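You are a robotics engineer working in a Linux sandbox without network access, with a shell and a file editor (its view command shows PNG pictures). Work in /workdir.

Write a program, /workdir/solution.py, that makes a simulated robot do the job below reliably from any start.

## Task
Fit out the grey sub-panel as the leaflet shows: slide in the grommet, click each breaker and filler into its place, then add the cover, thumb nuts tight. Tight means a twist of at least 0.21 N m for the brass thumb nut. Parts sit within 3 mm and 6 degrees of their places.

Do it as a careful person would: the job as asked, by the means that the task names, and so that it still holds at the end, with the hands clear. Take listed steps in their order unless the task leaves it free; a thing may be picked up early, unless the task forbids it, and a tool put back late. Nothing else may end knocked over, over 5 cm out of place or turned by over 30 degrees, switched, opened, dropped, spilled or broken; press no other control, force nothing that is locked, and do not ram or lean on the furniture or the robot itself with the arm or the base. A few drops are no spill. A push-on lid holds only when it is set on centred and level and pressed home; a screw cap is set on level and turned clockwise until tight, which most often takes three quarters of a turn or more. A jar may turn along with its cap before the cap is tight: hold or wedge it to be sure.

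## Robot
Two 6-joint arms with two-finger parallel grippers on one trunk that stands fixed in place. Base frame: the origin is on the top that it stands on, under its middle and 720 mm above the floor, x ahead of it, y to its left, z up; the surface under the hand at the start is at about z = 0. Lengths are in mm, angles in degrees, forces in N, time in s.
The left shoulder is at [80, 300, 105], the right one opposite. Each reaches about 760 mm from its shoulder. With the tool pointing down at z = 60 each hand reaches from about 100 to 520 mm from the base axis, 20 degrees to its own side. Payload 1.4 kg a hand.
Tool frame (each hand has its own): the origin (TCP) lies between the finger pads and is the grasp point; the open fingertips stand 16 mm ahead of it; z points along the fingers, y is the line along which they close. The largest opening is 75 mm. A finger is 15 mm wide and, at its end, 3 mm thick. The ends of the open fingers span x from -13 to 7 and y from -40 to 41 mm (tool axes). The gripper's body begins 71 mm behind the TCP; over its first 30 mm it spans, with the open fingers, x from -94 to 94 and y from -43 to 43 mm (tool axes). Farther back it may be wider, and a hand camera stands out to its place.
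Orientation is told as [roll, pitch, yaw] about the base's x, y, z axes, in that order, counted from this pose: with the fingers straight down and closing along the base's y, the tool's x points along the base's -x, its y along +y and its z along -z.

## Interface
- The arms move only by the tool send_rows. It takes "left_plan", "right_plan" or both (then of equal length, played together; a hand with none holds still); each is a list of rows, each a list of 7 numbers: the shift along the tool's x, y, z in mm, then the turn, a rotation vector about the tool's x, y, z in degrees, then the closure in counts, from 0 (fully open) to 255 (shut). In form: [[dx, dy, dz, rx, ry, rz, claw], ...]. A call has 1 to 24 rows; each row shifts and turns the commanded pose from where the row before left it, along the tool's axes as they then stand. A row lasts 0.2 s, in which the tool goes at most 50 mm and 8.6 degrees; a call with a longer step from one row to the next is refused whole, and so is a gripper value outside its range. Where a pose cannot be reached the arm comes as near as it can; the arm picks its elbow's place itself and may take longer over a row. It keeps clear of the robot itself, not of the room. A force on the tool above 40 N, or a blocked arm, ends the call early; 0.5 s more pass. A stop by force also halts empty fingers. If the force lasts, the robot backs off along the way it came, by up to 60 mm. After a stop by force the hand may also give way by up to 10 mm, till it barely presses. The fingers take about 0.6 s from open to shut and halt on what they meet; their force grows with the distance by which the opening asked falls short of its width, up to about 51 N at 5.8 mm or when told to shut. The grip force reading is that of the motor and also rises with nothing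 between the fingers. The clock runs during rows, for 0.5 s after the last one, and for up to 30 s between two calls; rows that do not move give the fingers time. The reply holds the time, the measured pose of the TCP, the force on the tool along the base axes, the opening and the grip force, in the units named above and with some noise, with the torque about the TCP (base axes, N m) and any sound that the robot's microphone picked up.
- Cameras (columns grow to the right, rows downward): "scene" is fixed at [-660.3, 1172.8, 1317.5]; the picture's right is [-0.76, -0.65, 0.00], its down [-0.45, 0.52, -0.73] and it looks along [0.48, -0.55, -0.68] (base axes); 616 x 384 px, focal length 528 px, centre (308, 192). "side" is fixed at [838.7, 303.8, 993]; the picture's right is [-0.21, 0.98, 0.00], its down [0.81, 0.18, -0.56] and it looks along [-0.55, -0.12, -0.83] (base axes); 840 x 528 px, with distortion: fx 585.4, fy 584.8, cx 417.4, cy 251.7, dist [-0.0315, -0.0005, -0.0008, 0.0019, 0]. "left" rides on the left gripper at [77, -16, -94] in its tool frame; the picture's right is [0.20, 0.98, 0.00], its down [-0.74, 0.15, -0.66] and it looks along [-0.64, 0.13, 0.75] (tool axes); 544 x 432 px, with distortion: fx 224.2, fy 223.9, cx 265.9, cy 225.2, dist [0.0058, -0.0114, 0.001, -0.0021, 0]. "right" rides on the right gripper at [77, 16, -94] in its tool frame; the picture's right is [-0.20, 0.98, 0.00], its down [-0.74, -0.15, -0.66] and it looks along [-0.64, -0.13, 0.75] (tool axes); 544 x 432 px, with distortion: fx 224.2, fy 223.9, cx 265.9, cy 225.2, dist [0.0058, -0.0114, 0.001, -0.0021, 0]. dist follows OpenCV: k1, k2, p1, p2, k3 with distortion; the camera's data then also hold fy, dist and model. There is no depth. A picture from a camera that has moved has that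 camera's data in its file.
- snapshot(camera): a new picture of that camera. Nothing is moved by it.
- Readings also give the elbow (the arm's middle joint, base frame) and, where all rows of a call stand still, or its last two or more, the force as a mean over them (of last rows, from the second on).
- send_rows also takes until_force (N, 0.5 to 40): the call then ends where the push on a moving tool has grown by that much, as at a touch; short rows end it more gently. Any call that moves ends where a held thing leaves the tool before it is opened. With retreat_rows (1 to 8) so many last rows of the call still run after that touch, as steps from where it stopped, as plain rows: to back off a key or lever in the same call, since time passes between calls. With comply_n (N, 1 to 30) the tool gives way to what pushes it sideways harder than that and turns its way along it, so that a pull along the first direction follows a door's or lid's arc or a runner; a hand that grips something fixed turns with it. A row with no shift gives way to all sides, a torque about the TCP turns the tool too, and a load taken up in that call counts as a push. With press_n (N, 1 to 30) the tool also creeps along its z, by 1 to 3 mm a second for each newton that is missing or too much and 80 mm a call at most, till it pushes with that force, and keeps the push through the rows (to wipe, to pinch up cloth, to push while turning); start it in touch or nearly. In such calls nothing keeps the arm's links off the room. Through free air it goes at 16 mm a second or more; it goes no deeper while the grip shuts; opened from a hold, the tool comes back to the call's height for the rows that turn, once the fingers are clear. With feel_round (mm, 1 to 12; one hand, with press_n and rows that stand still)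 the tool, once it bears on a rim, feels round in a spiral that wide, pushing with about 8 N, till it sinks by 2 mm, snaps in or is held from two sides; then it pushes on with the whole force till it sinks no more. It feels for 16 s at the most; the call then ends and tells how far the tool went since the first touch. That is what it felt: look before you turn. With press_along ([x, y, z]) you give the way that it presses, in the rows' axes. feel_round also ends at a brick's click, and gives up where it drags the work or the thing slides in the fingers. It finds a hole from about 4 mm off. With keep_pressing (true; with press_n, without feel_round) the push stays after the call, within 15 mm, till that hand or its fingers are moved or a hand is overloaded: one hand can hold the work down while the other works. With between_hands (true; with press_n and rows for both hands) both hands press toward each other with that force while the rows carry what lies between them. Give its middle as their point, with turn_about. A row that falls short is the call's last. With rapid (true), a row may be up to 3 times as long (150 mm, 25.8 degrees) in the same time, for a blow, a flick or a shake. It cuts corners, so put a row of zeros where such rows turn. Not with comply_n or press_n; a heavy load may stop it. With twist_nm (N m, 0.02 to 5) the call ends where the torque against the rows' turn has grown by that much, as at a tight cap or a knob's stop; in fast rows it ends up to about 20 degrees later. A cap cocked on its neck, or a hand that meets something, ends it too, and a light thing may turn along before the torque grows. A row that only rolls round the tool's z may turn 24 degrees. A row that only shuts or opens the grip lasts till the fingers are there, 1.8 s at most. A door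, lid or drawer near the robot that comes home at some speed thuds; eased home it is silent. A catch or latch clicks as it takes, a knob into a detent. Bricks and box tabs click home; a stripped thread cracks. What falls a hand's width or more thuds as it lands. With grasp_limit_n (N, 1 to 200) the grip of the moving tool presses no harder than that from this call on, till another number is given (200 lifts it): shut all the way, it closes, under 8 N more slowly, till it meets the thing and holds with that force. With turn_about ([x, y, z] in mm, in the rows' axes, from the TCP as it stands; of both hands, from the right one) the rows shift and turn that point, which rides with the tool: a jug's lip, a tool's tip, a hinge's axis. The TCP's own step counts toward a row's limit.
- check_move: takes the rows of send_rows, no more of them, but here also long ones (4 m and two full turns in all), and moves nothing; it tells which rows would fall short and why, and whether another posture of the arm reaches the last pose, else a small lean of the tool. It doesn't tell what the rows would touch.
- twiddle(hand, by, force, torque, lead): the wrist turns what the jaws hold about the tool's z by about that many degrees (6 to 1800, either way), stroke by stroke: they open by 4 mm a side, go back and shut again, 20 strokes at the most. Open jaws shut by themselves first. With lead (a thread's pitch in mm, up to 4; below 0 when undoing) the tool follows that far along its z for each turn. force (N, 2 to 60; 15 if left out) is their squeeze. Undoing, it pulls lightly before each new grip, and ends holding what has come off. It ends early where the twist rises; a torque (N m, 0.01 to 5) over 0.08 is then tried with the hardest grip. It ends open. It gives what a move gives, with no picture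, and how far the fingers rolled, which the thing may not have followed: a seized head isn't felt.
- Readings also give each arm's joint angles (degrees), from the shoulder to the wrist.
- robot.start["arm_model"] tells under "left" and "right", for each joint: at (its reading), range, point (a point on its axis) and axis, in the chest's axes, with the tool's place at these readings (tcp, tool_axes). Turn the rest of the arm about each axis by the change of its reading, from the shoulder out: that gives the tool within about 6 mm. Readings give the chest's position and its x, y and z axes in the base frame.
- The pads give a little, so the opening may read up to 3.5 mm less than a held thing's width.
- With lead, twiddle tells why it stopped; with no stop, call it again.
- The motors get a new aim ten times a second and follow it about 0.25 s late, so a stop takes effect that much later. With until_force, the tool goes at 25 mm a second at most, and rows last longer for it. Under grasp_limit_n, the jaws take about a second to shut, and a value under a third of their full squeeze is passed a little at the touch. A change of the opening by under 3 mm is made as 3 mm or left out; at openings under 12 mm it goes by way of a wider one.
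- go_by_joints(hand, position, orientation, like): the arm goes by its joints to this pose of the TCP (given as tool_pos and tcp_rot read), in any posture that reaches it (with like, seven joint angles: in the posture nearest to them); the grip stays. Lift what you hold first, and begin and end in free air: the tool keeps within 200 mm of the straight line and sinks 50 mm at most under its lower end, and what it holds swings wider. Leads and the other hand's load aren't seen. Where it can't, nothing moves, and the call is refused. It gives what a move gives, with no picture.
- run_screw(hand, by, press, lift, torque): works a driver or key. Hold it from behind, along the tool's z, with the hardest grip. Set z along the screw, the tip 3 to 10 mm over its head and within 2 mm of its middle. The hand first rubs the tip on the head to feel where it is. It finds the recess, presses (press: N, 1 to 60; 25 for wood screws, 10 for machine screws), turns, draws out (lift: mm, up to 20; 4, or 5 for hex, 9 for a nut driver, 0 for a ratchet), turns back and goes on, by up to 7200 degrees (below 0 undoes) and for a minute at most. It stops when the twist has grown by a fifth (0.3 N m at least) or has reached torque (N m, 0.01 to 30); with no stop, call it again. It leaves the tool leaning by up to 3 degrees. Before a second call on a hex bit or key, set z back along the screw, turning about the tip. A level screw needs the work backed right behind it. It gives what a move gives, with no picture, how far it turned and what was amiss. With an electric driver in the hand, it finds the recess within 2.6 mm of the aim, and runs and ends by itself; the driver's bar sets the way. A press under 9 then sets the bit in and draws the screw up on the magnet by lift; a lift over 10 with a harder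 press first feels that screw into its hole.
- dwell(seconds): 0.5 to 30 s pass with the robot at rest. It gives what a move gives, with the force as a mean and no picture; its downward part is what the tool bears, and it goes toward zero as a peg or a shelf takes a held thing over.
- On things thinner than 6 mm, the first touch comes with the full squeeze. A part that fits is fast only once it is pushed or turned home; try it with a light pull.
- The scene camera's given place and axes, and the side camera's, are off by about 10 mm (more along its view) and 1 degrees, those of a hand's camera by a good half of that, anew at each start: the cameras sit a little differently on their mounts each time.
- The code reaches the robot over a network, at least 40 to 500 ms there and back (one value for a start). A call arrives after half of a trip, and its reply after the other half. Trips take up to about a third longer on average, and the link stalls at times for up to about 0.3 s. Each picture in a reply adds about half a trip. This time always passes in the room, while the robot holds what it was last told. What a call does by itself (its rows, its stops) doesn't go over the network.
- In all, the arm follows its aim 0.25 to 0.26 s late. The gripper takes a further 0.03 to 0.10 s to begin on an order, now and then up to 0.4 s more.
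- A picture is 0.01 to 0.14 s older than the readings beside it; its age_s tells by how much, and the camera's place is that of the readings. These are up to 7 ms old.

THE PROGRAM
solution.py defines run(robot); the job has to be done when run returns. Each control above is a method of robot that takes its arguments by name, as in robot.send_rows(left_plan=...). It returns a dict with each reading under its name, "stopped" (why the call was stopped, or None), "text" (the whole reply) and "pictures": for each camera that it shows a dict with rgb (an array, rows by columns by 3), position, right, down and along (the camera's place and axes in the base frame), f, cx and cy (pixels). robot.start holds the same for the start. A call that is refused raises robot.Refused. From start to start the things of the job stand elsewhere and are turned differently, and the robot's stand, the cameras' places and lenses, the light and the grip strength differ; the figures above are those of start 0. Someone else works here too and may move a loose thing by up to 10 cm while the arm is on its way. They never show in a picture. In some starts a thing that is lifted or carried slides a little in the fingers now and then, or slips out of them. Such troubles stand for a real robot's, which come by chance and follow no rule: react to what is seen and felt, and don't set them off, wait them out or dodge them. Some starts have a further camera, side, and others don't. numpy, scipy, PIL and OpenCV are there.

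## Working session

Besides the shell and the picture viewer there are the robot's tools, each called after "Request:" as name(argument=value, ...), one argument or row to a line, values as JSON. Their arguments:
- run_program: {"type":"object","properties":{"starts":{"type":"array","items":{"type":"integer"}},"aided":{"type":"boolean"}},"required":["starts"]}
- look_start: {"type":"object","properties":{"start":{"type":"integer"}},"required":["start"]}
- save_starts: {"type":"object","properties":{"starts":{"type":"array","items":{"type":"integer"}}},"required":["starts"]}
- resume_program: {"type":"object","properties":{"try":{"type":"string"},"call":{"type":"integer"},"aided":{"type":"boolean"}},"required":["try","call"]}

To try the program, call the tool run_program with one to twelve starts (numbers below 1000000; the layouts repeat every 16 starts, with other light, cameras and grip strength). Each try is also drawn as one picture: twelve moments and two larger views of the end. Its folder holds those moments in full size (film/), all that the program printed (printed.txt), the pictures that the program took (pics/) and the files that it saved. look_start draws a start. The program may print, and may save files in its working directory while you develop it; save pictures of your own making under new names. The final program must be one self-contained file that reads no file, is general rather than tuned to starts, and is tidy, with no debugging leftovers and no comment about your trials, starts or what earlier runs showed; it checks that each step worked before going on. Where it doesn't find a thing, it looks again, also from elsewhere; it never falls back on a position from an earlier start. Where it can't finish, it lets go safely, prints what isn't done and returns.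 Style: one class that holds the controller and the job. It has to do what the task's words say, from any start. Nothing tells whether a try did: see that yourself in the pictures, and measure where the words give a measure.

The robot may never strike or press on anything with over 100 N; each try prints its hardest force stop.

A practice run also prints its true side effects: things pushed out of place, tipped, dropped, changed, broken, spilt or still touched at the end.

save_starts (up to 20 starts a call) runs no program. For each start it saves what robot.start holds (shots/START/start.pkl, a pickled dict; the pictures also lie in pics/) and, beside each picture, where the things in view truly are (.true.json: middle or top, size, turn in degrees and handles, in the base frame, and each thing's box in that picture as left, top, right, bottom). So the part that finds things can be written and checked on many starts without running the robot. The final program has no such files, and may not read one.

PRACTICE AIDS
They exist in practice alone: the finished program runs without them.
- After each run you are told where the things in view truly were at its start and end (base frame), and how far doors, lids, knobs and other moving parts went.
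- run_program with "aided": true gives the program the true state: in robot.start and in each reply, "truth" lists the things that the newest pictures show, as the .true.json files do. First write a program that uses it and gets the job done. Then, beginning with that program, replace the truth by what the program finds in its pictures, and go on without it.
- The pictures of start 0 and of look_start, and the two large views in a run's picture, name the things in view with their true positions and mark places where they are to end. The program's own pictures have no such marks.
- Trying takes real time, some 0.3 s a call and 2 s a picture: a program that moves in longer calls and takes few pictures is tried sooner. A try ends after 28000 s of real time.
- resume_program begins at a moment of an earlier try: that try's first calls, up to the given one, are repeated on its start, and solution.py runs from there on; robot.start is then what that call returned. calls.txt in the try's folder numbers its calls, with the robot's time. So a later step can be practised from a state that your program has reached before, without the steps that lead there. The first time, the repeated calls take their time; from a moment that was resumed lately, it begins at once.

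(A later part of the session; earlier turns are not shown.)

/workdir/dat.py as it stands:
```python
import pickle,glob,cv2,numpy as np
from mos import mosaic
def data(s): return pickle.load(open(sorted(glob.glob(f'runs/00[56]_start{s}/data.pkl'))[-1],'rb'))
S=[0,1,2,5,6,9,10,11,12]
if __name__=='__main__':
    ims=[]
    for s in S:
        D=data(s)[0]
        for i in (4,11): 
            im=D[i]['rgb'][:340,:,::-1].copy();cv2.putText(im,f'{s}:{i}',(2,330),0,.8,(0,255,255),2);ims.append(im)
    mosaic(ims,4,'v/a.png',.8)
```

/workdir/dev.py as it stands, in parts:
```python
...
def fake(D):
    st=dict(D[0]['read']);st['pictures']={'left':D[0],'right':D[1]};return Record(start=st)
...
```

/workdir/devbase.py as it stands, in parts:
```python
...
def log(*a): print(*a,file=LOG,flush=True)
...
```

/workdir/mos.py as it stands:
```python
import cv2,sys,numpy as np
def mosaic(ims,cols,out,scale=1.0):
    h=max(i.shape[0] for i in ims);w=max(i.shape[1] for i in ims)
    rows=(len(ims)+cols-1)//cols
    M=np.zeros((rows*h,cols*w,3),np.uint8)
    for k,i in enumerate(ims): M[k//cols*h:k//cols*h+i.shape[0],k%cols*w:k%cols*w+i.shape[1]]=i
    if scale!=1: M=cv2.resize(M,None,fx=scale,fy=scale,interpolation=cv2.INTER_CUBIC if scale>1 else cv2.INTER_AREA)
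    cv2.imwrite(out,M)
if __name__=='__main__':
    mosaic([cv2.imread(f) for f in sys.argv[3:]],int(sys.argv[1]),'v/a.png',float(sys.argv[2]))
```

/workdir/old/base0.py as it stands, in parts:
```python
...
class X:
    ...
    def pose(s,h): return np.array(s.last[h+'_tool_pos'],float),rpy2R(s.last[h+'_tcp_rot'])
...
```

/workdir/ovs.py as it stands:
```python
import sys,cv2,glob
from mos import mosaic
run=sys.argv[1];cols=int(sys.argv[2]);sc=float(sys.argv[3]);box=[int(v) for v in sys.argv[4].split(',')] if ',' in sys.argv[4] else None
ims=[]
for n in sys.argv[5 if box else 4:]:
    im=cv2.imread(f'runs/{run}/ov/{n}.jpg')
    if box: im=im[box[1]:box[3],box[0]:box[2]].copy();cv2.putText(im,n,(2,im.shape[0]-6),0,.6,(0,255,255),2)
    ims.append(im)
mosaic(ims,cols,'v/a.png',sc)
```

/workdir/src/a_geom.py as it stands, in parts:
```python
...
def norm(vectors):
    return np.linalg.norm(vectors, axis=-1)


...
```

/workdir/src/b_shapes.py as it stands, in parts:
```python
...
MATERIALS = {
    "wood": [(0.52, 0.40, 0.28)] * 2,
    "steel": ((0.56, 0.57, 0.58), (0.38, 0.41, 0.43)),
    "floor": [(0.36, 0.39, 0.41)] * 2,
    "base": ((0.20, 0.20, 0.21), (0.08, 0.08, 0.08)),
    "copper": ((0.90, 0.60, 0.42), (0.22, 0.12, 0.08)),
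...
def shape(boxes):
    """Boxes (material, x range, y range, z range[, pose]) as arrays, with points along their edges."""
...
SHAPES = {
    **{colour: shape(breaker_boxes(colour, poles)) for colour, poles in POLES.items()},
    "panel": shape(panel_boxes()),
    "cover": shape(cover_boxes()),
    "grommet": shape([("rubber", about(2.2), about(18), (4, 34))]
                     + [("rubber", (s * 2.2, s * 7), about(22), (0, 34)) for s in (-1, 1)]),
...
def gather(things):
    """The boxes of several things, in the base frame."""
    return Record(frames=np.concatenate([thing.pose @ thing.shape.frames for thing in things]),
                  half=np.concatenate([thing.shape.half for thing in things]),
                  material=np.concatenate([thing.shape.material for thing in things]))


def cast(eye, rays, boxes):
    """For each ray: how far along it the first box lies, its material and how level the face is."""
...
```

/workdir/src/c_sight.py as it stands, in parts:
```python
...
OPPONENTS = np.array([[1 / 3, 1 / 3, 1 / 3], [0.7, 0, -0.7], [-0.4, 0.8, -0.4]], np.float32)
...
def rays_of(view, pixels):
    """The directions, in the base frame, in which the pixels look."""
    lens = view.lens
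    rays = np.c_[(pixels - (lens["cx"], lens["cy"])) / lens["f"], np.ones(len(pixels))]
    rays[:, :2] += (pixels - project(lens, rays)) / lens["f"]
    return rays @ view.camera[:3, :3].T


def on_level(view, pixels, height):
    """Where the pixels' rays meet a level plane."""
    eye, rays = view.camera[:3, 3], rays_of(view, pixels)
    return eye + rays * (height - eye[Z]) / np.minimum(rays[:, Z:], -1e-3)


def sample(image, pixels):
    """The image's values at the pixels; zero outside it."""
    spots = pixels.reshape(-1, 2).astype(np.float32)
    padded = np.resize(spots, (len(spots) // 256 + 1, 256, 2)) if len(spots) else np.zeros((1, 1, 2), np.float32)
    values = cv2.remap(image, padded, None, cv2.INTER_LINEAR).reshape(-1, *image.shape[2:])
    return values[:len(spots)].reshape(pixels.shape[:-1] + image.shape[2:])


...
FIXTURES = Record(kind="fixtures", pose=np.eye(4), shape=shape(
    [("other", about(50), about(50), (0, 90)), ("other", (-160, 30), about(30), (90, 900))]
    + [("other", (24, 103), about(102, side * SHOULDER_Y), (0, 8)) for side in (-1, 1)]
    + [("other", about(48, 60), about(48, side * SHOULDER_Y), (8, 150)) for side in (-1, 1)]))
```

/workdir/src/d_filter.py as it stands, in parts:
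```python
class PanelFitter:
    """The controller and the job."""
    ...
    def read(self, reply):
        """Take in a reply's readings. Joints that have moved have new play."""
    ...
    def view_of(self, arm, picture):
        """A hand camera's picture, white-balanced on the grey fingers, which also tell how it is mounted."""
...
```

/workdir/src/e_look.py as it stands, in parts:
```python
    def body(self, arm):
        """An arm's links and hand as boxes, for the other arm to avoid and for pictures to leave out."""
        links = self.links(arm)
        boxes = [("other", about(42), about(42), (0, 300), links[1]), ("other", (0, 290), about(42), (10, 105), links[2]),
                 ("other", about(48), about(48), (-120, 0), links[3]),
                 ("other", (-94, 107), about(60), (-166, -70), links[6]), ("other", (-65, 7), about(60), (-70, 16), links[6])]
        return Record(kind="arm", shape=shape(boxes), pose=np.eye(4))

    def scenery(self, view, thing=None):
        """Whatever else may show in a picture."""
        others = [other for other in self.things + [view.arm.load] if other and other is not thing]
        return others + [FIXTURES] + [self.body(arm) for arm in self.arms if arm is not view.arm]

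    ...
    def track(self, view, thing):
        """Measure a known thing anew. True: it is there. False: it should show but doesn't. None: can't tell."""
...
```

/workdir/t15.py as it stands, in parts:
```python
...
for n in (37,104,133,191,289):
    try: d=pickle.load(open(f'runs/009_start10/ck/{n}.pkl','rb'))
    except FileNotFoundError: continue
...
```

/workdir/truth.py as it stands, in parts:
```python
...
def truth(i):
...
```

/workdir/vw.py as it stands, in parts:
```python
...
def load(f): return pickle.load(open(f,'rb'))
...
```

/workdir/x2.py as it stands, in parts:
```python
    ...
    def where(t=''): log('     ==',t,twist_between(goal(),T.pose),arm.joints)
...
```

View /workdir/start0/pics/000_side.png

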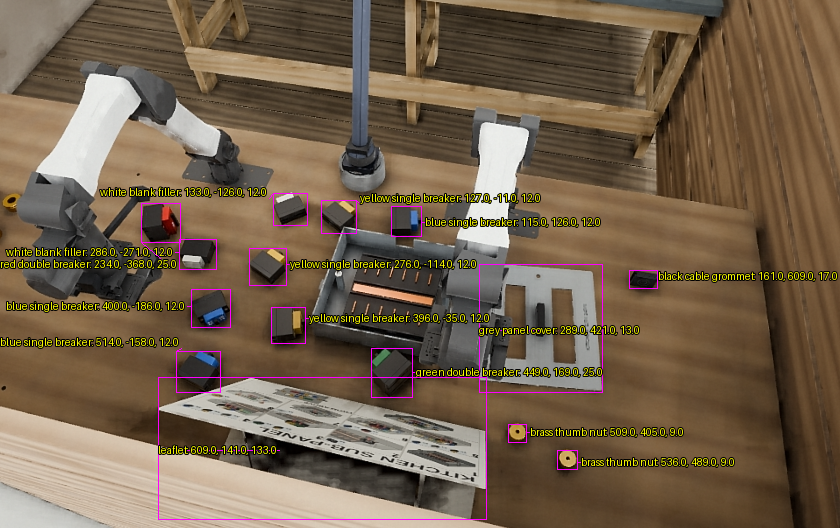

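```bash
cd /workdir; sed -n 143,175p runs/010_start12/log.txt | cut -c1-190; sed -n 222,243p runs/010_start12/log.txt | cut -c1-190; python3 ovs.py 010_start12 3 0.6 139 141 147 179 181 160
```

```text
CK 121 take green153 left tilt 48 w 58 at [84.  98.1 25.  90.   0.  73.8] -> [132.4  22.3   0.    0.    0.  -16.8] last False cost 19 cpu 15
  #122 send r 24  t237 F[-1.8, 1.0, -1.8] M[-0.05, -0.02, 0.02] w74.8 
  #123 send r 11  t240 F[0.7, -0.1, -0.1] M[0.0, 0.01, 0.03] w74.8 
  #124 send l 9  t243 F[-0.2, 1.2, -0.1] M[0.01, 0.02, 0.0] w75.2 
  #125 look l pNone gre153:0.62/2.4 cov108:1.00/6.9! yel120:0.44/7.9! gro105:0.89/7.7
  #126 send l 2  t245 F[0.2, 1.2, -0.1] M[0.01, 0.02, -0.01] w75.2 
     miss [ 0.14 -0.32 -0.54 -5.42 -1.94  0.12]
  #127 send l 5 {'until_force': 25} t247 F[0.2, 1.0, -0.1] M[0.0, 0.01, 0.0] w75.2 
     miss [-1.19 -0.91  0.48 -0.02 -0.15 -0.04]
  #128 look l pNone gre153:0.60/0.9
  #129 send l 2  t249 F[0.2, -0.7, 0.7] M[0.0, 0.0, -0.02] w75.2 
     miss [-0.1   0.92  0.22  0.23  0.07  0.04]
  #130 send l 3  t250 F[0.5, -0.1, 0.3] M[0.03, -0.08, -0.02] w57.6 
  #131 send l 5  t252 F[-0.1, -1.3, -2.1] M[-0.01, -0.03, -0.01] w57.6 
     miss [  3.8   -1.24 -10.07  -3.12  -2.    -0.7 ]
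  #132 send l 19  t257 F[-1.0, 0.6, -1.2] M[0.03, 0.0, 0.04] w57.6 
  #133 look l pTrue pan102:0.65/1.6 lea147:0.92/10.7!
     load True 0.94 0.94 [ 0.48 -0.11 -1.13  2.36 -0.62 -0.16] [0.81 0.53 0.76 0.06 2.44 0.02]
  #134 send l 5  t259 F[-0.9, -0.6, -1.4] M[0.0, -0.01, -0.01] w57.6 
     miss [-1.95 -0.9  -1.05  0.04  0.26 -0.36]
  #135 send l 2  t261 F[0.0, 0.1, -1.8] M[0.04, 0.0, 0.0] w57.6 
     miss [-0.6   0.12 -0.42  0.15  0.37  0.08]
  #136 send l 3 {'press_n': 3} t262 F[0.4, -0.3, 2.1] M[0.2, 0.08, -0.01] w57.6 
  #137 send l 3  t264 F[0.4, -0.6, 1.1] M[0.01, 0.04, -0.02] w74.4 
  #138 send l 7  t266 F[-0.6, 0.5, -0.7] M[0.0, 0.03, 0.02] w74.4 
     miss [-1.03  0.21 -2.49 -0.04 -0.03  0.07]
  #139 look l pTrue pan102:0.62/0.2 cov108:0.86/7.5! gre156:0.85/1.5 yel120:0.40/10.2! lea147:0.92/9.9!
CK 139 take green156 right tilt 8 w 58 at [133.7  18.5   0.    0.    0.  -17.8] -> [ 336.3 -115.9   14.     0.     0.    -1.3] last True cost 9 cpu 17
  #140 send l 21  t272 F[-1.3, 0.4, -0.4] M[0.03, -0.04, -0.01] w74.4 
  #141 send r 24  t278 F[1.1, -0.5, 0.9] M[-0.03, 0.02, 0.04] w74.8 
  #142 look r pNone gre156:0.03/0.9! cov108:0.81/6.5 lea147:1.00/7.9!
ERR the green is not where it was
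CK 142 take green156 right tilt 8 w 58 at [133.7  18.4   0.    0.    0.  -17.8] -> [ 336.3 -115.9   14.     0.     0.    -1.3] last True cost 9 cpu 18
  #168 send r 2  t328 F[0.5, -1.2, -0.1] M[0.01, 0.02, 0.02] w74.8 
     miss [ 0.61 -0.09 -0.26  0.14  0.1  -0.23]
  #169 send r 3  t329 F[-0.5, -0.1, -0.6] M[0.05, -0.03, 0.0] w57.6 
  #170 send r 5  t331 F[-0.3, -0.8, -1.8] M[0.01, -0.02, 0.03] w57.6 
     miss [-2.57  2.91 -3.86  0.46  0.52 -0.04]
  #171 send r 22  t336 F[0.4, 0.0, -0.6] M[0.0, -0.05, -0.03] w57.6 
  #172 look r pTrue pan102:0.67/3.1 red138:0.54/3.8 whi123:0.80/1.7 blu135:0.53/2.8
     load True 0.84 0.82 [ 1.06  1.23  3.59  2.52 -1.29  0.03] [ 3.66  0.4  -1.51  0.11  2.8   0.21]
  #173 send r 5  t339 F[-2.2, -4.7, 7.8] M[-0.76, 0.89, 0.18] w57.6 
     miss [ 4.37 -4.12 13.84  0.36 -0.45 -1.02]
  #174 send r 3  t340 F[1.2, -7.3, 19.3] M[-1.43, 2.0, 0.58] w57.6 
     miss [ 4.04 -3.71 16.22 -0.28 -0.91 -0.99]
  #175 send r 3  t341 F[0.7, -6.6, 27.2] M[-2.03, 2.63, 0.67] w57.6 
     miss [ 2.9  -2.88 14.47  0.04 -0.41 -0.85]
  #176 send r 3 {'press_n': 3} t343 F[1.9, -4.3, 13.7] M[-0.97, 1.35, 0.45] w57.6 
  #177 send r 3  t345 F[-0.7, 0.2, 2.4] M[-0.06, 0.11, 0.0] w74.8 
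  #178 send r 7  t347 F[-1.2, 1.4, -0.2] M[0.01, -0.01, 0.0] w74.8 
     miss [ -6.12  12.42 -20.31   1.06   1.19   2.73]
  #179 look r pTrue pan102:0.73/0.5 blu159:0.01/0.3! whi123:0.64/1.3 red138:0.56/2.1
CK 179 take blue159 right tilt 0 w 58 at [ 338.8 -406.7    0.     0.     0.   148.5] -> [ 335.7 -179.5   14.     0.     0.    -1.4] last True cost 8 cpu 31
  #180 send r 10  t352 F[-3.2, -0.1, -0.6] M[0.04, -0.03, 0.06] w74.8 
  #181 look r pNone red138:0.49/1.6! blu159:0.13/11.8! whi123:0.82/0.5 whi129:0.69/1.2[ WARN:0@0.017] global loadsave.cpp:275 findDecoder imread_('runs/010_start12/ov/141.jpg'): can't open/read file: check file path/integrity
[ WARN:0@0.018] global loadsave.cpp:275 findDecoder imread_('runs/010_start12/ov/147.jpg'): can't open/read file: check file path/integrity
[ WARN:0@0.023] global loadsave.cpp:275 findDecoder imread_('runs/010_start12/ov/160.jpg'): can't open/read file: check file path/integrity
Traceback (most recent call last):
  File "/workdir/ovs.py", line 9, in <module>
    mosaic(ims,cols,'v/a.png',sc)
    ~~~~~~^^^^^^^^^^^^^^^^^^^^^^^
  File "/workdir/mos.py", line 3, in mosaic
    h=max(i.shape[0] for i in ims);w=max(i.shape[1] for i in ims)
  File "/workdir/mos.py", line 3, in <genexpr>
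    h=max(i.shape[0] for i in ims);w=max(i.shape[1] for i in ims)
          ^^^^^^^
AttributeError: 'NoneType' object has no attribute 'shape'
```

View /workdir/v/a.png

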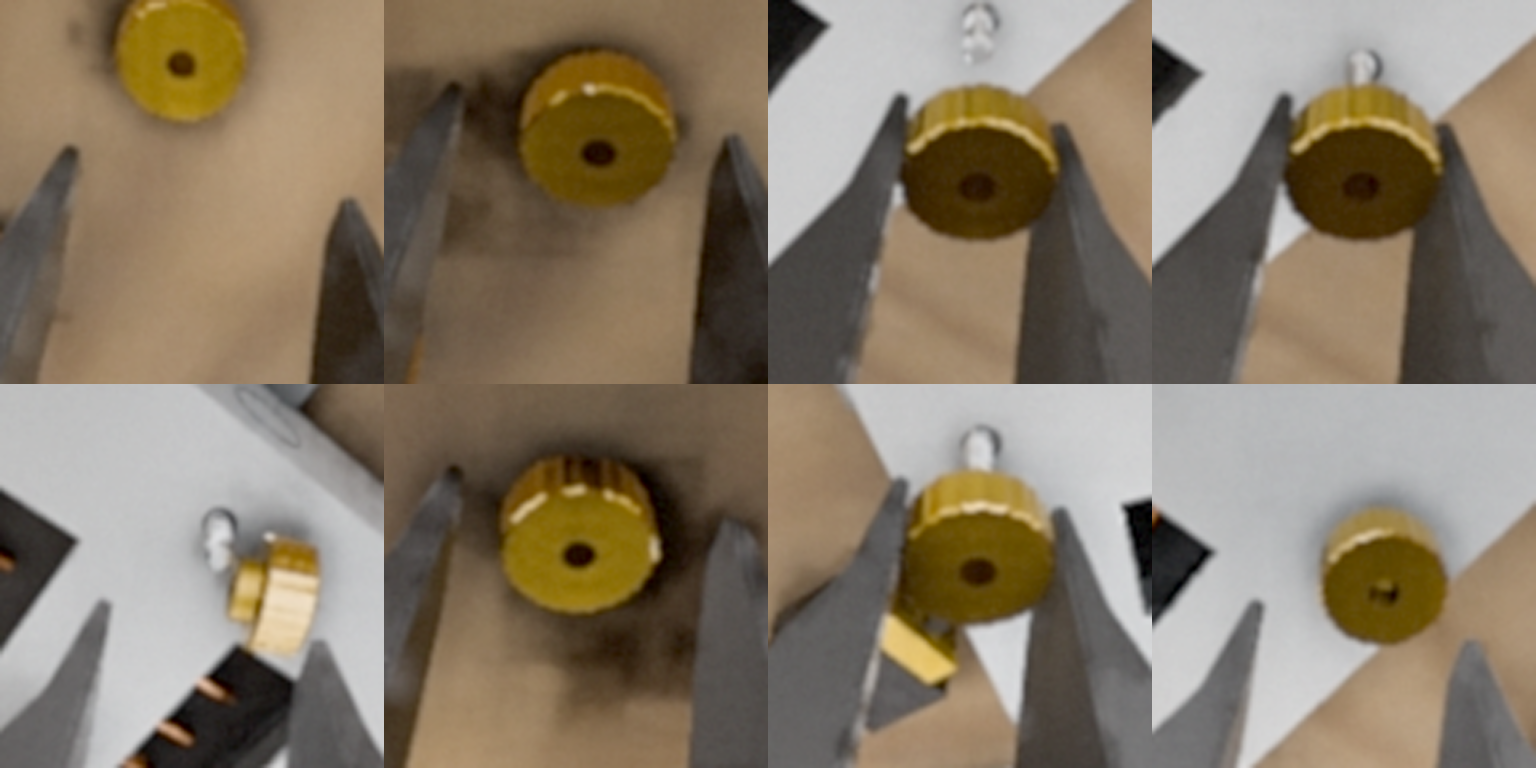

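```bash
cd /workdir; python3 ovs.py 010_start12 3 0.62 139 142 148 172 179 181; sed -n 184,222p runs/010_start12/log.txt | cut -c1-170
```

```text
CK 146 take yellow114 right tilt 90 w 58 at [ 142.9 -481.4   12.3   90.     0.    66.9] -> [ 216.7 -457.7   12.3   90.    -0.   -60.2] last False cost 26 cpu 21
  #147 send r 24  t290 F[0.3, -1.0, 0.4] M[0.0, 0.0, 0.03] w74.8 
  #148 look r pNone yel114:0.42/12.9! whi123:0.66/10.9 blu126:0.64/15.1 whi129:0.59/14.3 lea147:0.92/9.6!
ERR the yellow is not where it was
CK 148 take yellow114 right tilt 90 w 58 at [ 142.3 -481.5   12.3   90.     0.    66.8] -> [ 219.7 -469.7   12.3   90.     0.   -63.4] last False cost 27 cpu 24
  #149 send r 2  t295 F[-0.4, -0.4, -0.5] M[0.03, 0.0, -0.02] w74.8 
  #150 look r pNone yel114:0.41/11.1! whi123:0.68/0.2 blu126:0.72/2.5 whi129:0.67/0.8 lea147:0.92/9.4!
ERR the yellow is not where it was
CK 150 take yellow114 right tilt 90 w 58 at [ 142.5 -481.7   12.3   90.     0.    66.8] -> [ 202.5 -440.4   12.3   90.     0.   -22.2] last False cost 27 cpu 25
  #151 send r 2  t298 F[0.6, -0.4, -0.4] M[-0.03, 0.04, 0.0] w74.8 
  #152 look r pNone yel114:0.51/11.2 whi123:0.70/0.4 blu126:0.83/1.5 whi129:0.85/0.8 lea147:0.92/9.7!
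  #153 send r 3  t300 F[0.2, 0.6, -0.4] M[0.0, 0.0, 0.01] w74.8 
     miss [ 2.09  0.28  0.64  0.38  0.35 -0.16]
  #154 send r 5 {'until_force': 25} t303 F[0.0, -0.3, 0.2] M[0.03, -0.01, -0.03] w74.8 
     miss [-0.47  1.2  -0.06 -0.09  0.04 -0.29]
  #155 look r pNone yel114:0.96/1.5 whi123:0.63/0.6 blu126:0.90/1.4 whi129:0.78/0.9 lea147:0.97/9.9!
  #156 send r 2  t305 F[-0.5, 0.8, 0.3] M[0.02, 0.02, 0.0] w74.8 
     miss [-0.47  0.43 -1.14  0.34 -0.08  0.06]
  #157 send r 2  t306 F[-0.4, 1.6, -1.2] M[0.01, -0.02, 0.03] w74.8 
     miss [-0.28  0.33 -0.65  0.35 -0.08  0.16]
  #158 send r 3  t307 F[0.4, 0.7, 0.2] M[-0.02, 0.03, 0.0] w57.6 
  #159 send r 5  t309 F[0.5, 0.2, -1.2] M[-0.02, -0.02, 0.0] w57.6 
     miss [ 1.   -0.6  -2.42  0.24  0.1  -0.01]
  #160 send r 14  t312 F[0.9, -1.4, 0.0] M[0.02, 0.05, 0.04] w0.0 stopped in row 13 (right hand): the held thing left the tool; the commanded pose is now the measured one
ERR the yellow has slipped out of the fingers
CK 160 part 2 cpu 26
CK 160 take blue117 right tilt 45 w 58 at [ 328.2 -485.3   12.3   90.     0.   -95.3] -> [ 336.7 -406.6    0.     0.     0.   148.8] last False cost 18 cpu 28
  #161 send r 18  t319 F[-0.2, -0.5, -1.2] M[-0.04, 0.01, 0.0] w74.8 
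  #162 look r pNone whi123:0.44/2.6! whi129:0.72/2.0 blu117:0.50/5.6 red138:0.62/2.3 blu135:0.63/5.5 lea147:0.52/12.7!
  #163 send r 2  t321 F[-1.6, 0.1, 0.4] M[0.0, 0.05, -0.02] w74.8 
     miss [ 0.21 -1.19  1.12 -0.14 -0.28  0.57]
  #164 send r 5 {'until_force': 25} t323 F[-1.2, -0.1, 1.0] M[0.02, -0.02, -0.01] w74.8 
     miss [ 0.33  0.35 -0.14 -0.05 -0.09 -0.2 ]
  #165 look r pNone whi129:0.21/2.6! blu117:0.28/1.3! red138:0.82/1.7 blu135:0.75/1.0 lea147:0.67/11.6!
  #166 send r 2  t325 F[-0.2, 0.0, -0.6] M[0.02, 0.03, 0.02] w74.8 
     miss [-1.36  0.67 -0.74  0.16  0.19  0.07]
  #167 send r 2  t326 F[0.1, 0.4, 0.1] M[0.0, 0.02, 0.05] w74.8 
     miss [ 0.04  1.12 -0.82  0.23  0.18  0.24]
  #168 send r 2  t328 F[0.5, -1.2, -0.1] M[0.01, 0.02, 0.02] w74.8 
```

View /workdir/v/a.png

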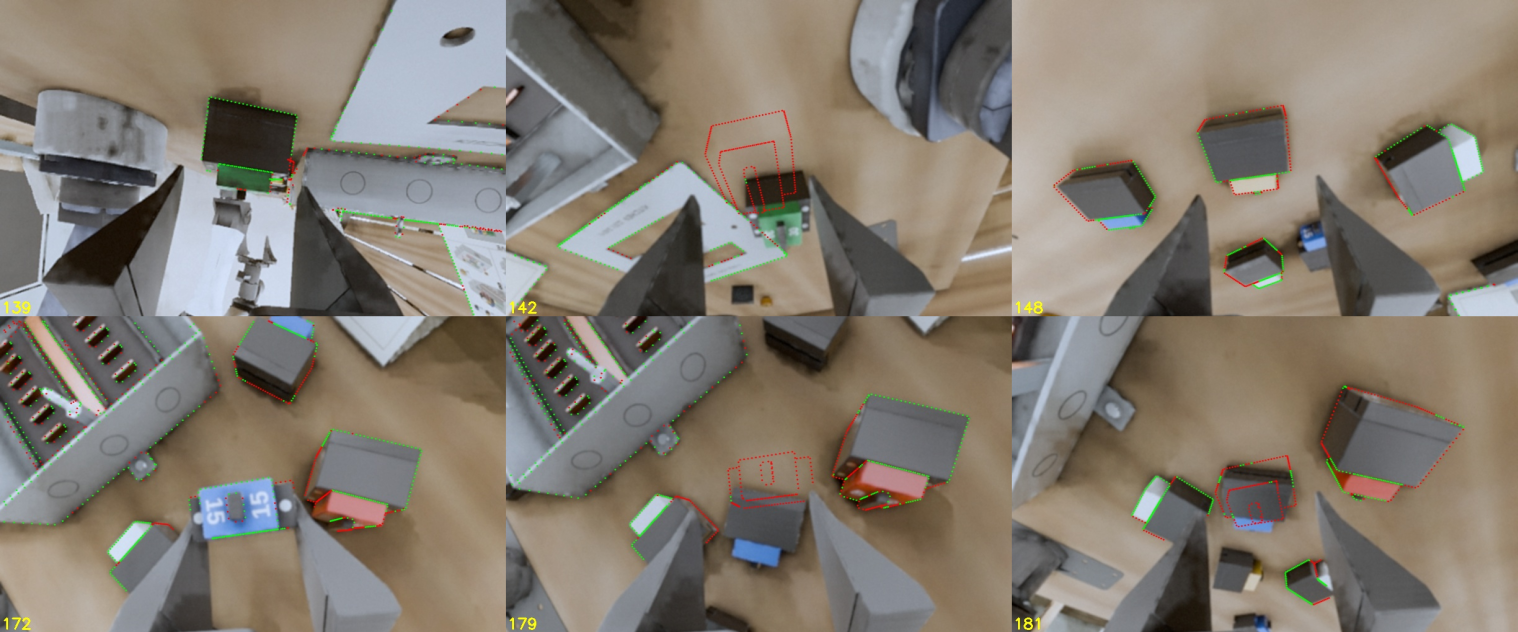

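```bash
cd /workdir; cat t16.py | head -40; cat t4.py; cat truth.py; cat mos.py; python3 - <<'E'
import sys
sys.path.insert(0,'.')
from truth import truth
import collections
for s in range(16):
    T=truth(s); c=collections.Counter(t['name'] for t in T)
    print(s,{k[:9]:v for k,v in sorted(c.items())})
E
```

```text
from dev import *
from scipy.optimize import least_squares
R=[];ims=[]
for s in (0,2,5,6,10,12):
    J,D=calibrate(s);P=[P for k,P in true_things(s) if k=='leaflet'][0];t=J.add(J.arms[0],'leaflet',P,(10,10,2));W=[]
    for i,d in enumerate(D):
        J.read(d['read']);arm=J.arms[d['hand']=='left'];v=J.view_of(arm,d);J.track(v,J.panel)
        sp=np.diag(np.square([8,8,8,.3,3,1.]));e=seen_edges(v,t,P,[])
        if len(e)<50: continue
        f=J.fit(v,t,rough_align(v,e,P,sp,(5,3,2),J.random),P,sp)
        if f and f.share>.6 and f.agrees.sum()>50:
            W.append(twist_between(P,f.pose))
            if f.agrees.sum()>75: ims.append(drawfit(v,[dots(v,f)],text=f'{s}:{i}'))
    W=np.array(W);print(s,len(W),np.median(W,0),W.std(0))
mosaic(ims[::len(ims)//6][:6],3,'v/a.png',.9)
from dev import *
ims=[];R=[]
for s in S:
    J,D=calibrate(s,True)
    T=[J.add(J.arms[0],k,P,(4,4,2) if k!='leaflet' else (10,10,2)) for k,P in true_things(s)];T0=[t.pose.copy() for t in T]
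    for i,d in enumerate(D):
        J.read(d['read']);arm=J.arms[d['hand']=='left'];v=J.view_of(arm,d);J.track(v,J.panel);fs=[]
        for t in T:
            r=J.track(v,t)
            if r is not None:
                f=J.fit(v,t,t.pose,t.pose,J.spread_of(v,t))
                if f: fs.append(dots(v,f));d.setdefault('fits',[]).append((t.kind,r,f.share,f.pose));R.append((t.kind,r,f.share))
        if i in(5,10,12,20,24): ims.append(drawfit(v,fs,text=f'{s}:{i}'))
        d['camera']=v.camera;d['view']=Record(rgb=v.rgb,clear=v.clear)
    W=np.array([twist_between(a,t.pose) for a,t in zip(T0,T) if t.kind!='leaflet' and t.sightings]);print('   vs truth',W.mean(0)[:2],W.std(0)[:2],J.trunk_errors,[(t.kind,t.sightings) for t in T if t.sightings==0],[twist_between(a,t.pose)[[0,1,5]] for a,t in zip(T0,T) if t.kind=='leaflet'])
    pickle.dump((D,[(t.kind,t.pose,t.sightings) for t in J.things]),open(f'cal{s}.pkl','wb'))
for k in SHAPES: 
    a=np.array([r[1:] for r in R if r[0]==k])
    if len(a): print(k,len(a),a.mean(0),np.percentile(a[:,1],[10,50,90]))
mosaic(ims[1:45:5],3,'v/a.png')
import json,pickle
def truth(i):
    T={}
    for c in ['scene','side','left','right']:
        try:
          for t in json.load(open(f'shots/{i}/pics/000_{c}.true.json'))['things']:
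            T[(t['name'],tuple(t['centre']))]=t
        except FileNotFoundError: pass
    return [t for k,t in sorted(T.items())]
import cv2,sys,numpy as np
def mosaic(ims,cols,out,scale=1.0):
    h=max(i.shape[0] for i in ims);w=max(i.shape[1] for i in ims)
    rows=(len(ims)+cols-1)//cols
    M=np.zeros((rows*h,cols*w,3),np.uint8)
    for k,i in enumerate(ims): M[k//cols*h:k//cols*h+i.shape[0],k%cols*w:k%cols*w+i.shape[1]]=i
    if scale!=1: M=cv2.resize(M,None,fx=scale,fy=scale,interpolation=cv2.INTER_CUBIC if scale>1 else cv2.INTER_AREA)
    cv2.imwrite(out,M)
if __name__=='__main__':
    mosaic([cv2.imread(f) for f in sys.argv[3:]],int(sys.argv[1]),'v/a.png',float(sys.argv[2]))
0 {'black cab': 1, 'blue sing': 3, 'brass thu': 2, 'green dou': 1, 'grey pane': 1, 'leaflet': 1, 'red doubl': 1, 'white bla': 2, 'yellow si': 3}
1 {'black cab': 1, 'blue sing': 3, 'brass thu': 2, 'green dou': 1, 'grey pane': 1, 'red doubl': 1, 'white bla': 2, 'yellow si': 3}
2 {'black cab': 1, 'blue sing': 3, 'brass thu': 2, 'green dou': 1, 'grey pane': 1, 'handle do': 1, 'leaflet': 1, 'red doubl': 1, 'white bla': 2, 'yellow si': 3}
3 {'black cab': 1, 'blue sing': 3, 'brass thu': 2, 'green dou': 1, 'grey pane': 1, 'leaflet': 1, 'red doubl': 1, 'white bla': 2, 'yellow si': 3}
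4 {'black cab': 1, 'blue sing': 3, 'brass thu': 2, 'green dou': 1, 'grey pane': 1, 'leaflet': 1, 'red doubl': 1, 'white bla': 2, 'yellow si': 3}
5 {'black cab': 1, 'blue sing': 3, 'brass thu': 2, 'green dou': 1, 'grey pane': 1, 'leaflet': 1, 'red doubl': 1, 'white bla': 2, 'yellow si': 3}
6 {'black cab': 1, 'blue sing': 3, 'brass thu': 2, 'green dou': 1, 'grey pane': 1, 'leaflet': 1, 'red doubl': 1, 'white bla': 2, 'yellow si': 3}
7 {'black cab': 1, 'blue sing': 3, 'brass thu': 2, 'green dou': 1, 'grey pane': 1, 'leaflet': 1, 'red doubl': 1, 'white bla': 2, 'yellow si': 3}
8 {'black cab': 1, 'blue sing': 3, 'brass thu': 2, 'green dou': 1, 'grey pane': 1, 'leaflet': 1, 'red doubl': 1, 'white bla': 2, 'yellow si': 3}
9 {'black cab': 1, 'blue sing': 3, 'brass thu': 2, 'green dou': 1, 'grey pane': 1, 'red doubl': 1, 'white bla': 2, 'yellow si': 3}
10 {'black cab': 1, 'blue sing': 3, 'brass thu': 2, 'green dou': 1, 'grey pane': 1, 'handle do': 1, 'leaflet': 1, 'red doubl': 1, 'white bla': 2, 'yellow si': 3}
11 {'black cab': 1, 'blue sing': 3, 'brass thu': 2, 'green dou': 1, 'grey pane': 1, 'red doubl': 1, 'white bla': 2, 'yellow si': 3}
12 {'black cab': 1, 'blue sing': 3, 'brass thu': 2, 'green dou': 1, 'grey pane': 1, 'leaflet': 1, 'red doubl': 1, 'white bla': 2, 'yellow si': 3}
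13 {'black cab': 1, 'blue sing': 3, 'brass thu': 2, 'green dou': 1, 'grey pane': 1, 'leaflet': 1, 'red doubl': 1, 'white bla': 2, 'yellow si': 3}
14 {'black cab': 1, 'blue sing': 3, 'brass thu': 2, 'green dou': 1, 'grey pane': 1, 'leaflet': 1, 'red doubl': 1, 'white bla': 2, 'yellow si': 3}
15 {'black cab': 1, 'blue sing': 3, 'brass thu': 2, 'green dou': 1, 'grey pane': 1, 'leaflet': 1, 'red doubl': 1, 'white bla': 2, 'yellow si': 3}
```

```bash
cd /workdir; python3 - <<'E'
import json,cv2,numpy as np,glob
from mos import mosaic
ims=[]
for s in range(16):
    for c in ('scene','side'):
        try: T=json.load(open(f'shots/{s}/pics/000_{c}.true.json'))['things']
        except FileNotFoundError: continue
        for t in T:
            if t['name']=='leaflet': print(s,c,t['centre'],t['yaw'],t['box'] if 'box' in t else t)
print(json.load(open('shots/0/pics/000_side.true.json')).keys())
print([t for t in json.load(open('shots/0/pics/000_side.true.json'))['things'] if 'cover' in t['name'] or 'green' in t['name']])
E
ls v old pics | head -60
```

```text
0 scene [609.0, 141.0, 133.0] -91.0 [184, 71, 295, 194]
0 side [609.0, 141.0, 133.0] -91.0 [158, 377, 486, 519]
2 scene [604.0, 241.0, 133.0] -89.0 [316, 97, 433, 210]
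2 side [604.0, 241.0, 133.0] -89.0 [460, 84, 694, 286]
3 scene [619.0, 126.0, 133.0] -91.0 [63, 45, 211, 216]
3 side [619.0, 126.0, 133.0] -91.0 {'name': 'leaflet', 'centre': [619.0, 126.0, 133.0], 'size': [420.0, 193.0, 265.0], 'yaw': -91.0, 'tilt': 0, 'foot_top_z': [0.0, 265.0]}
4 scene [604.0, -85.0, 133.0] -90.0 [130, 48, 268, 222]
4 side [604.0, -85.0, 133.0] -90.0 [81, 208, 369, 477]
5 scene [620.0, -271.0, 133.0] -89.0 [330, 81, 446, 215]
5 side [620.0, -271.0, 133.0] -89.0 [497, 206, 646, 422]
6 scene [619.0, 40.0, 133.0] -90.0 [137, 40, 276, 205]
6 side [619.0, 40.0, 133.0] -90.0 [214, -18, 412, 192]
7 scene [609.0, 172.0, 133.0] -92.0 [135, 63, 273, 205]
7 side [609.0, 172.0, 133.0] -92.0 [129, 403, 462, 537]
8 scene [619.0, 140.0, 133.0] -90.0 [280, 16, 460, 183]
8 side [619.0, 140.0, 133.0] -90.0 [120, 271, 365, 499]
10 scene [619.0, 340.0, 133.0] -90.0 [371, 44, 506, 218]
10 side [619.0, 340.0, 133.0] -90.0 [305, 411, 652, 534]
12 scene [619.0, -160.0, 133.0] -90.0 [306, 22, 462, 175]
12 side [619.0, -160.0, 133.0] -90.0 [185, 30, 370, 267]
13 scene [620.0, 136.0, 133.0] -90.0 [169, 309, 446, 383]
13 side [620.0, 136.0, 133.0] -90.0 [456, 108, 606, 270]
14 scene [621.0, 142.0, 133.0] -90.0 [291, 28, 454, 171]
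14 side [621.0, 142.0, 133.0] -90.0 [401, 127, 551, 290]
15 scene [622.0, 150.0, 133.0] -90.0 [346, 33, 520, 189]
15 side [622.0, 150.0, 133.0] -90.0 [164, 337, 444, 525]
dict_keys(['time_s', 'things'])
[{'name': 'grey panel cover', 'centre': [289.0, 421.0, 13.0], 'size': [250.0, 216.0, 26.0], 'yaw': 7.0, 'tilt': 0, 'foot_top_z': [0.0, 26.0], 'box': [479, 264, 602, 392]}, {'name': 'green double breaker', 'centre': [449.0, 169.0, 25.0], 'size': [50.0, 58.0, 61.0], 'yaw': -121.0, 'tilt': 90, 'foot_top_z': [0.0, 50.0], 'box': [371, 348, 412, 397]}]
old:
base0.py
e1.py
e2.py
fingers.pkl
g1.py
g10.py
g2.py
g3.py
g4.py
g5.py
g6.py
g7.py
g8.py
g9.py
kin.py
panel_ba.pkl
panel_ba2.pkl
panel_ba3.pkl
vis0.py

pics:

v:
a.png
b.png
scene0.png
scene1.png
scene2.png
scene3.png
side0.png
side1.png
side2.png
side3.png
```

```bash
cd /workdir; export OMP_NUM_THREADS=1 OPENBLAS_NUM_THREADS=1; cat > t17.py <<'E'
from dev import *
import zlib
rng=np.random.default_rng(0)
OUT=[]
def label(view,things,tag):
    u=np.stack(np.meshgrid(np.arange(2,544,3),np.arange(2,400,3)),-1);sh=u.shape[:2];u=u.reshape(-1,2).astype(float)
    rays=rays_of(view,u);eye=view.camera[:3,3];best=np.full(len(u),np.inf);mat=np.zeros(len(u),int);kind=np.full(len(u),-1)
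    names=list(SHAPES)
    for t in things:
        d,m,l=cast(eye,rays,gather([t]));w=d<best;best[w]=d[w];mat[w]=m[w];kind[w]=names.index(t.kind) if t.kind in names else 99
    P=on_level(view,u,0);py=[t for t in things if t.kind=='panel'][0].pose[1,3]
    hit=np.where(np.isfinite(best)[:,None],eye+rays*np.where(np.isfinite(best),best,0)[:,None],P)
    dist=norm(hit-eye)
    ok=(sample(view.clear,u)>.99)&(dist<480)&(rays[:,2]/norm(rays)<-.35)&(kind!=99)&((kind>=0)|((P[:,0]>20)&(P[:,0]<500)&(abs(P[:,1]-py)<620)))
    M=(mat+100*(kind+1)).reshape(sh).astype(np.float32);k=np.ones((3,3));inner=(cv2.erode(M,k)==cv2.dilate(M,k)).ravel()
    ok&=inner;c=sample(cv2.blur(view.rgb,(2,2))@OPPONENTS.T,u+.5)
    wood=ok&(kind<0)
    if wood.sum()<300: return
    w0=np.median(c[wood],0)
    for m in np.unique(mat[ok]):
        for kk in np.unique(kind[ok&(mat==m)]):
            i=np.flatnonzero(ok&(mat==m)&(kind==kk));i=rng.permutation(i)[:300 if m==0 else 60]
            OUT.append(np.c_[c[i],np.tile(w0,(len(i),1)),np.tile([m,kk,tag],(len(i),1))])
for s in S:
    D,T=pickle.load(open(f'cal{s}.pkl','rb'));J=PanelFitter(fake(D))
    things=[Record(kind=k,pose=P,shape=SHAPES[k]) for k,P,n in T]
    for d in D[2:]:
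        J.read(d['read']);arm=J.arms[d['hand']=='left']
        v=Record(rgb=d['view'].rgb,clear=d['view'].clear,camera=d['camera'],lens=d)
        label(v,things+[FIXTURES]+[J.body(a) for a in J.arms if a is not arm],s)
for run in ('010_start0','010_start10','010_start5','009_start0','009_start10'):
    for f in glob.glob(f'runs/{run}/lk/*.pkl'):
        pre,name,pic,tr=pickle.loads(zlib.decompress(open(f,'rb').read()));J=PanelFitter.__new__(PanelFitter);J.__dict__.update(pickle.loads(pre))
        if len(J.things)<10: continue
        arm=J.arms[name=='left'];v=J.view_of(arm,pic)
        for t in J.things:
            if t.kind!='leaflet': J.track(v,t)
        label(v,J.scenery(v),100+int(run.split('start')[1]))
A=np.concatenate(OUT);np.save('pix.npy',A);print(A.shape)
for m,n in enumerate(MATERIALS): print(n,(A[:,6]==m).sum())
E
time python3 t17.py
```

```text
(212341, 9)
wood 89100
steel 12341
floor 9762
base 10871
copper 6976
stud 3901
body 32590
blue 4508
yellow 4817
red 1145
green 3221
white 11718
plate 9398
rubber 7937
brass 4056
other 0
real	0m30.923s
user	0m27.588s
sys	0m1.958s
```

```bash
cd /workdir; export OMP_NUM_THREADS=1; cat > t18.py <<'E'
from dev import *
A=np.load('pix.npy');names=list(MATERIALS);kinds=list(SHAPES)
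L,o1,o2=A[:,:3].T;a=o1/(L+.05);b=o2/(L+.05);L0=A[:,3];a0=A[:,4]/(L0+.05);b0=A[:,5]/(L0+.05)
for t in np.unique(A[:,8]):
    w=(A[:,8]==t);print(int(t),'L0',np.percentile(L0[w],[5,50,95]),'a0',np.percentile(a0[w],[5,50,95]),'b0',np.percentile(b0[w],[5,50,95]),'body a',np.percentile(a[w&(A[:,6]==6)],[10,50,90]))
ims=[]
def plot(x,y,w,xr,yr,title):
    H=np.histogram2d(y[w],x[w],bins=(100,125),range=(yr,xr))[0][::-1];im=(255*(np.log1p(H)/np.log1p(H.max()))).astype(np.uint8)
    im=cv2.cvtColor(cv2.resize(im,None,fx=2,fy=2,interpolation=0),cv2.COLOR_GRAY2BGR)
    for v in np.arange(-1,1.6,.5):
        X_=int((v-xr[0])/(xr[1]-xr[0])*250);cv2.line(im,(X_,0),(X_,200),(0,90,0) if v else (0,0,160))
    for v in np.arange(-2,1.1,.5 if yr[0]<-1 else .25):
        Y_=int(200-(v-yr[0])/(yr[1]-yr[0])*200);cv2.line(im,(0,Y_),(250,Y_),(0,90,0) if v else (0,0,160))
    cv2.putText(im,title,(3,16),0,.55,(0,255,255),1);cv2.rectangle(im,(0,0),(249,199),(255,0,0));return im
l=np.log((L+.03)/(L0+.03))
for n in ('wood','body','rubber','white','plate','yellow','brass','red','green','blue'):
    w=A[:,6]==names.index(n)
    if n=='white': w&=A[:,7]!=kinds.index('leaflet')
    ims+= [plot(a,l,w,(-1,1.3),(-2.2,1.2),n+' a,l'),plot(a,b,w,(-1,1.3),(-.75,.75),n+' a,b')]
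mosaic(ims,6,'v/a.png')
E
python3 t18.py
```

```text
0 L0 [0.29 0.36 0.48] a0 [0.27 0.31 0.35] b0 [0.01 0.01 0.02] body a [-0.06 -0.01  0.16]
1 L0 [0.35 0.4  0.47] a0 [0.22 0.29 0.33] b0 [0.01 0.02 0.02] body a [-0.05 -0.03  0.18]
2 L0 [0.42 0.48 0.59] a0 [0.14 0.24 0.25] b0 [0.01 0.01 0.02] body a [-0.08 -0.04  0.26]
5 L0 [0.35 0.43 0.53] a0 [0.2  0.25 0.3 ] b0 [0.01 0.02 0.02] body a [-0.05 -0.02  0.2 ]
6 L0 [0.31 0.44 0.62] a0 [0.23 0.29 0.34] b0 [0.   0.01 0.01] body a [-0.06 -0.04  0.17]
9 L0 [0.39 0.48 0.6 ] a0 [0.19 0.26 0.35] b0 [0.   0.01 0.02] body a [-0.05 -0.01  0.24]
10 L0 [0.41 0.5  0.57] a0 [0.19 0.21 0.27] b0 [0.   0.01 0.01] body a [-0.08 -0.04  0.12]
11 L0 [0.31 0.45 0.52] a0 [0.26 0.31 0.35] b0 [-0.    0.    0.01] body a [-0.05  0.    0.17]
12 L0 [0.42 0.47 0.53] a0 [0.15 0.21 0.24] b0 [0.   0.01 0.02] body a [-0.06 -0.04  0.16]
100 L0 [0.31 0.38 0.44] a0 [0.27 0.31 0.33] b0 [0.01 0.01 0.01] body a [-0.05  0.    0.17]
105 L0 [0.28 0.37 0.45] a0 [0.21 0.28 0.32] b0 [0.01 0.02 0.02] body a [-0.06 -0.02  0.28]
110 L0 [0.42 0.45 0.53] a0 [0.17 0.23 0.26] b0 [0. 0. 0.] body a [-0.06 -0.    0.1 ]
```

View /workdir/v/a.png

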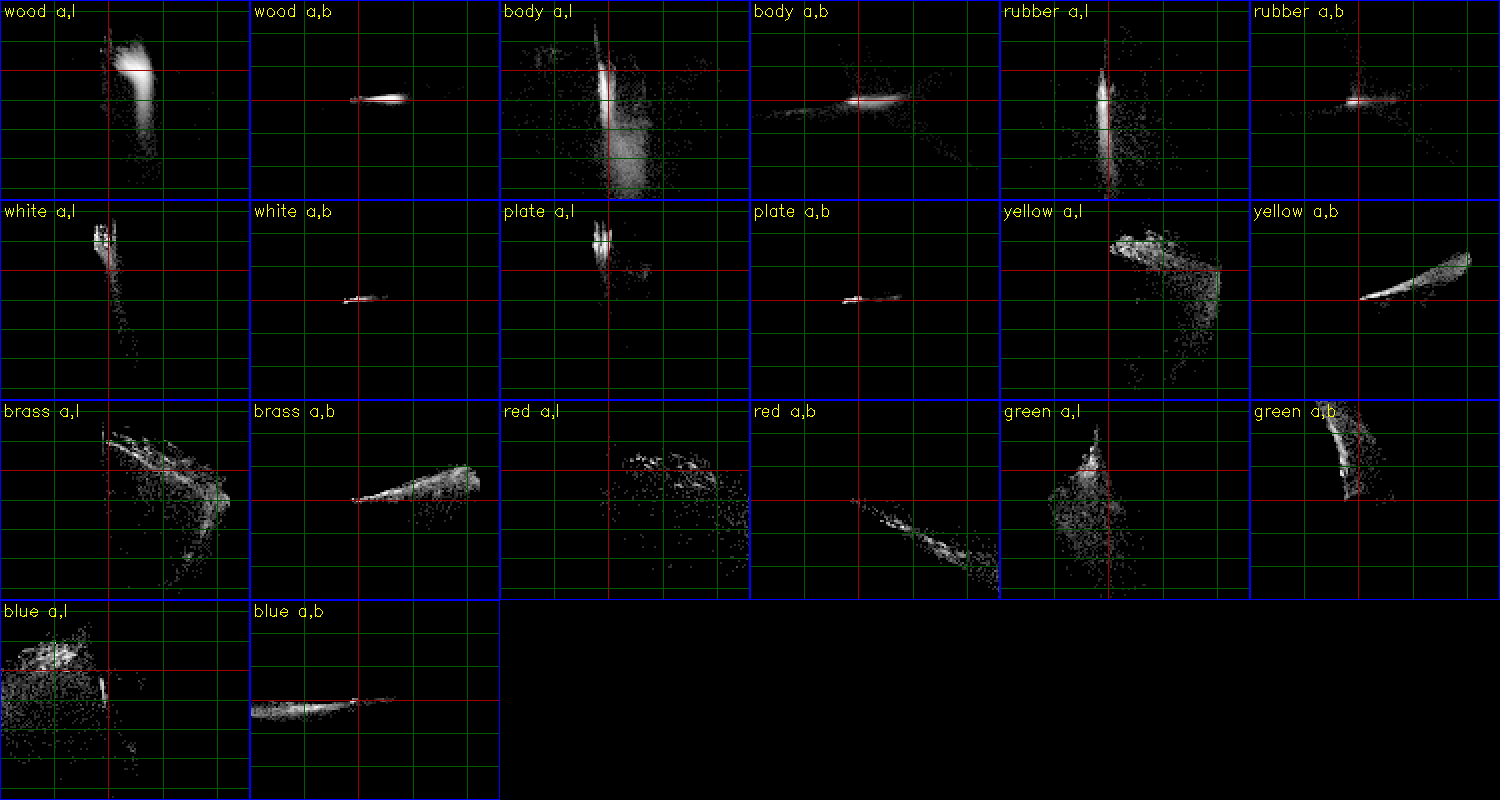

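```bash
cd /workdir; export OMP_NUM_THREADS=1; cat > t19.py <<'E'
from dev import *
A=np.load('pix.npy');names=list(MATERIALS);kinds=list(SHAPES)
L,o1,o2=A[:,:3].T;F=np.c_[np.log((L+.03)/(A[:,3]+.03)),o1/(L+.05),o2/(L+.05)]
groups={'wood':(['wood'],4),'dark':(['body','body','rubber'],4),'light':(['white','plate'],2),'yellow':(['yellow','brass'],6),'red':(['red'],3),'green':(['green'],3),'blue':(['blue'],3)}
rng=np.random.default_rng(0);floor=np.array([.13,.04,.014]);G={};Xs={}
for g,(ms,K) in groups.items():
    X_=np.concatenate([F[(A[:,6]==names.index(m))&(A[:,7]!=kinds.index('leaflet'))] for m in ms]);X_=X_[rng.permutation(len(X_))[:12000]]
    l,a,b=X_.T
    X_=X_[{'blue':a<-.15,'red':b<-.05,'green':b>.07,'yellow':(a>.06)&(b>.0),'wood':a>.07,'dark':(abs(b)<.07)&(l<.3)&(a>-.2)&((a<.1)|(l<-.7)),'light':(abs(a)<.15)|(l<-.3)}[g]];Xs[g]=X_
    best=None
    for rep in range(4):
        mu=X_[rng.permutation(len(X_))[:K]].copy();sd=np.tile(X_.std(0),(K,1));w=np.ones(K)/K
        for it in range(60):
            p=w*np.exp(-.5*(((X_[:,None]-mu)/sd)**2).sum(-1))/sd.prod(1)/15.7;t=p.sum(1,keepdims=True)+.004;r=p/t
            n=r.sum(0);mu=r.T@X_/n[:,None];sd=np.sqrt(np.maximum(r.T@X_**2/n[:,None]-mu**2,0)+floor**2*.7);w=n/n.sum()
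        ll=np.log(t).mean()
        if not best or ll>best[0]: best=ll,np.c_[w,mu,sd][np.argsort(-mu[:,0])]
    G[g]=best[1];print('    "%s":'%g,[tuple(float(round(x,3 if i in(3,6) else 2)) for i,x in enumerate(r)) for r in G[g]])
for g in G:
    P=np.stack([(c[:,0]/(1+(((Xs[g][:,None]-c[:,1:4])/c[:,4:])**2).sum(-1)/8)**5.5/c[:,4:].prod(1)).sum(1)*(3 if k=='wood' else 1) for k,c in G.items()],1);P/=P.sum(1,keepdims=True);print(g,P.mean(0))
E
python3 t19.py
```

```text
    "wood": [(0.75, 0.02, 0.25, 0.011, 0.16, 0.07, 0.014), (0.2, -0.15, 0.31, 0.012, 0.21, 0.05, 0.015), (0.05, -0.44, 0.32, 0.012, 0.33, 0.05, 0.017), (0.0, -1.28, 0.35, 0.013, 0.29, 0.07, 0.021)]
    "dark": [(0.74, -0.42, -0.03, -0.009, 0.27, 0.05, 0.014), (0.03, -1.19, 0.03, -0.017, 0.26, 0.08, 0.021), (0.07, -1.41, 0.25, 0.002, 0.36, 0.08, 0.02), (0.15, -1.48, 0.12, -0.016, 0.35, 0.09, 0.021)]
    "light": [(0.98, 0.46, -0.06, -0.0, 0.16, 0.06, 0.014), (0.02, -0.3, 0.06, 0.008, 0.39, 0.06, 0.015)]
    "yellow": [(0.29, 0.38, 0.19, 0.041, 0.15, 0.07, 0.018), (0.19, 0.29, 0.36, 0.076, 0.24, 0.07, 0.026), (0.14, 0.17, 0.53, 0.125, 0.24, 0.07, 0.027), (0.09, -0.07, 0.7, 0.166, 0.23, 0.07, 0.043), (0.25, -0.46, 0.94, 0.213, 0.3, 0.08, 0.064), (0.04, -1.06, 0.77, 0.095, 0.37, 0.11, 0.054)]
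    "red": [(0.27, 0.08, 0.36, -0.186, 0.21, 0.1, 0.039), (0.44, -0.13, 0.79, -0.369, 0.25, 0.12, 0.057), (0.29, -0.83, 1.3, -0.577, 0.32, 0.15, 0.133)]
    "green": [(0.36, 0.12, -0.14, 0.281, 0.21, 0.04, 0.081), (0.24, -0.06, -0.21, 0.498, 0.18, 0.05, 0.054), (0.4, -0.85, -0.2, 0.623, 0.39, 0.18, 0.187)]
    "blue": [(0.73, 0.2, -0.48, -0.059, 0.21, 0.13, 0.02), (0.23, -0.45, -0.89, -0.091, 0.34, 0.16, 0.027), (0.04, -0.59, -0.38, -0.081, 0.4, 0.15, 0.029)]
wood [0.98 0.   0.   0.01 0.   0.   0.  ]
dark [0.02 0.96 0.02 0.   0.   0.   0.  ]
light [0.01 0.03 0.95 0.   0.   0.   0.  ]
yellow [0.08 0.   0.01 0.9  0.   0.   0.  ]
red [0.   0.01 0.   0.   0.99 0.   0.  ]
green [0.   0.   0.   0.   0.   0.99 0.  ]
blue [0.   0.   0.01 0.   0.   0.   0.99]
```

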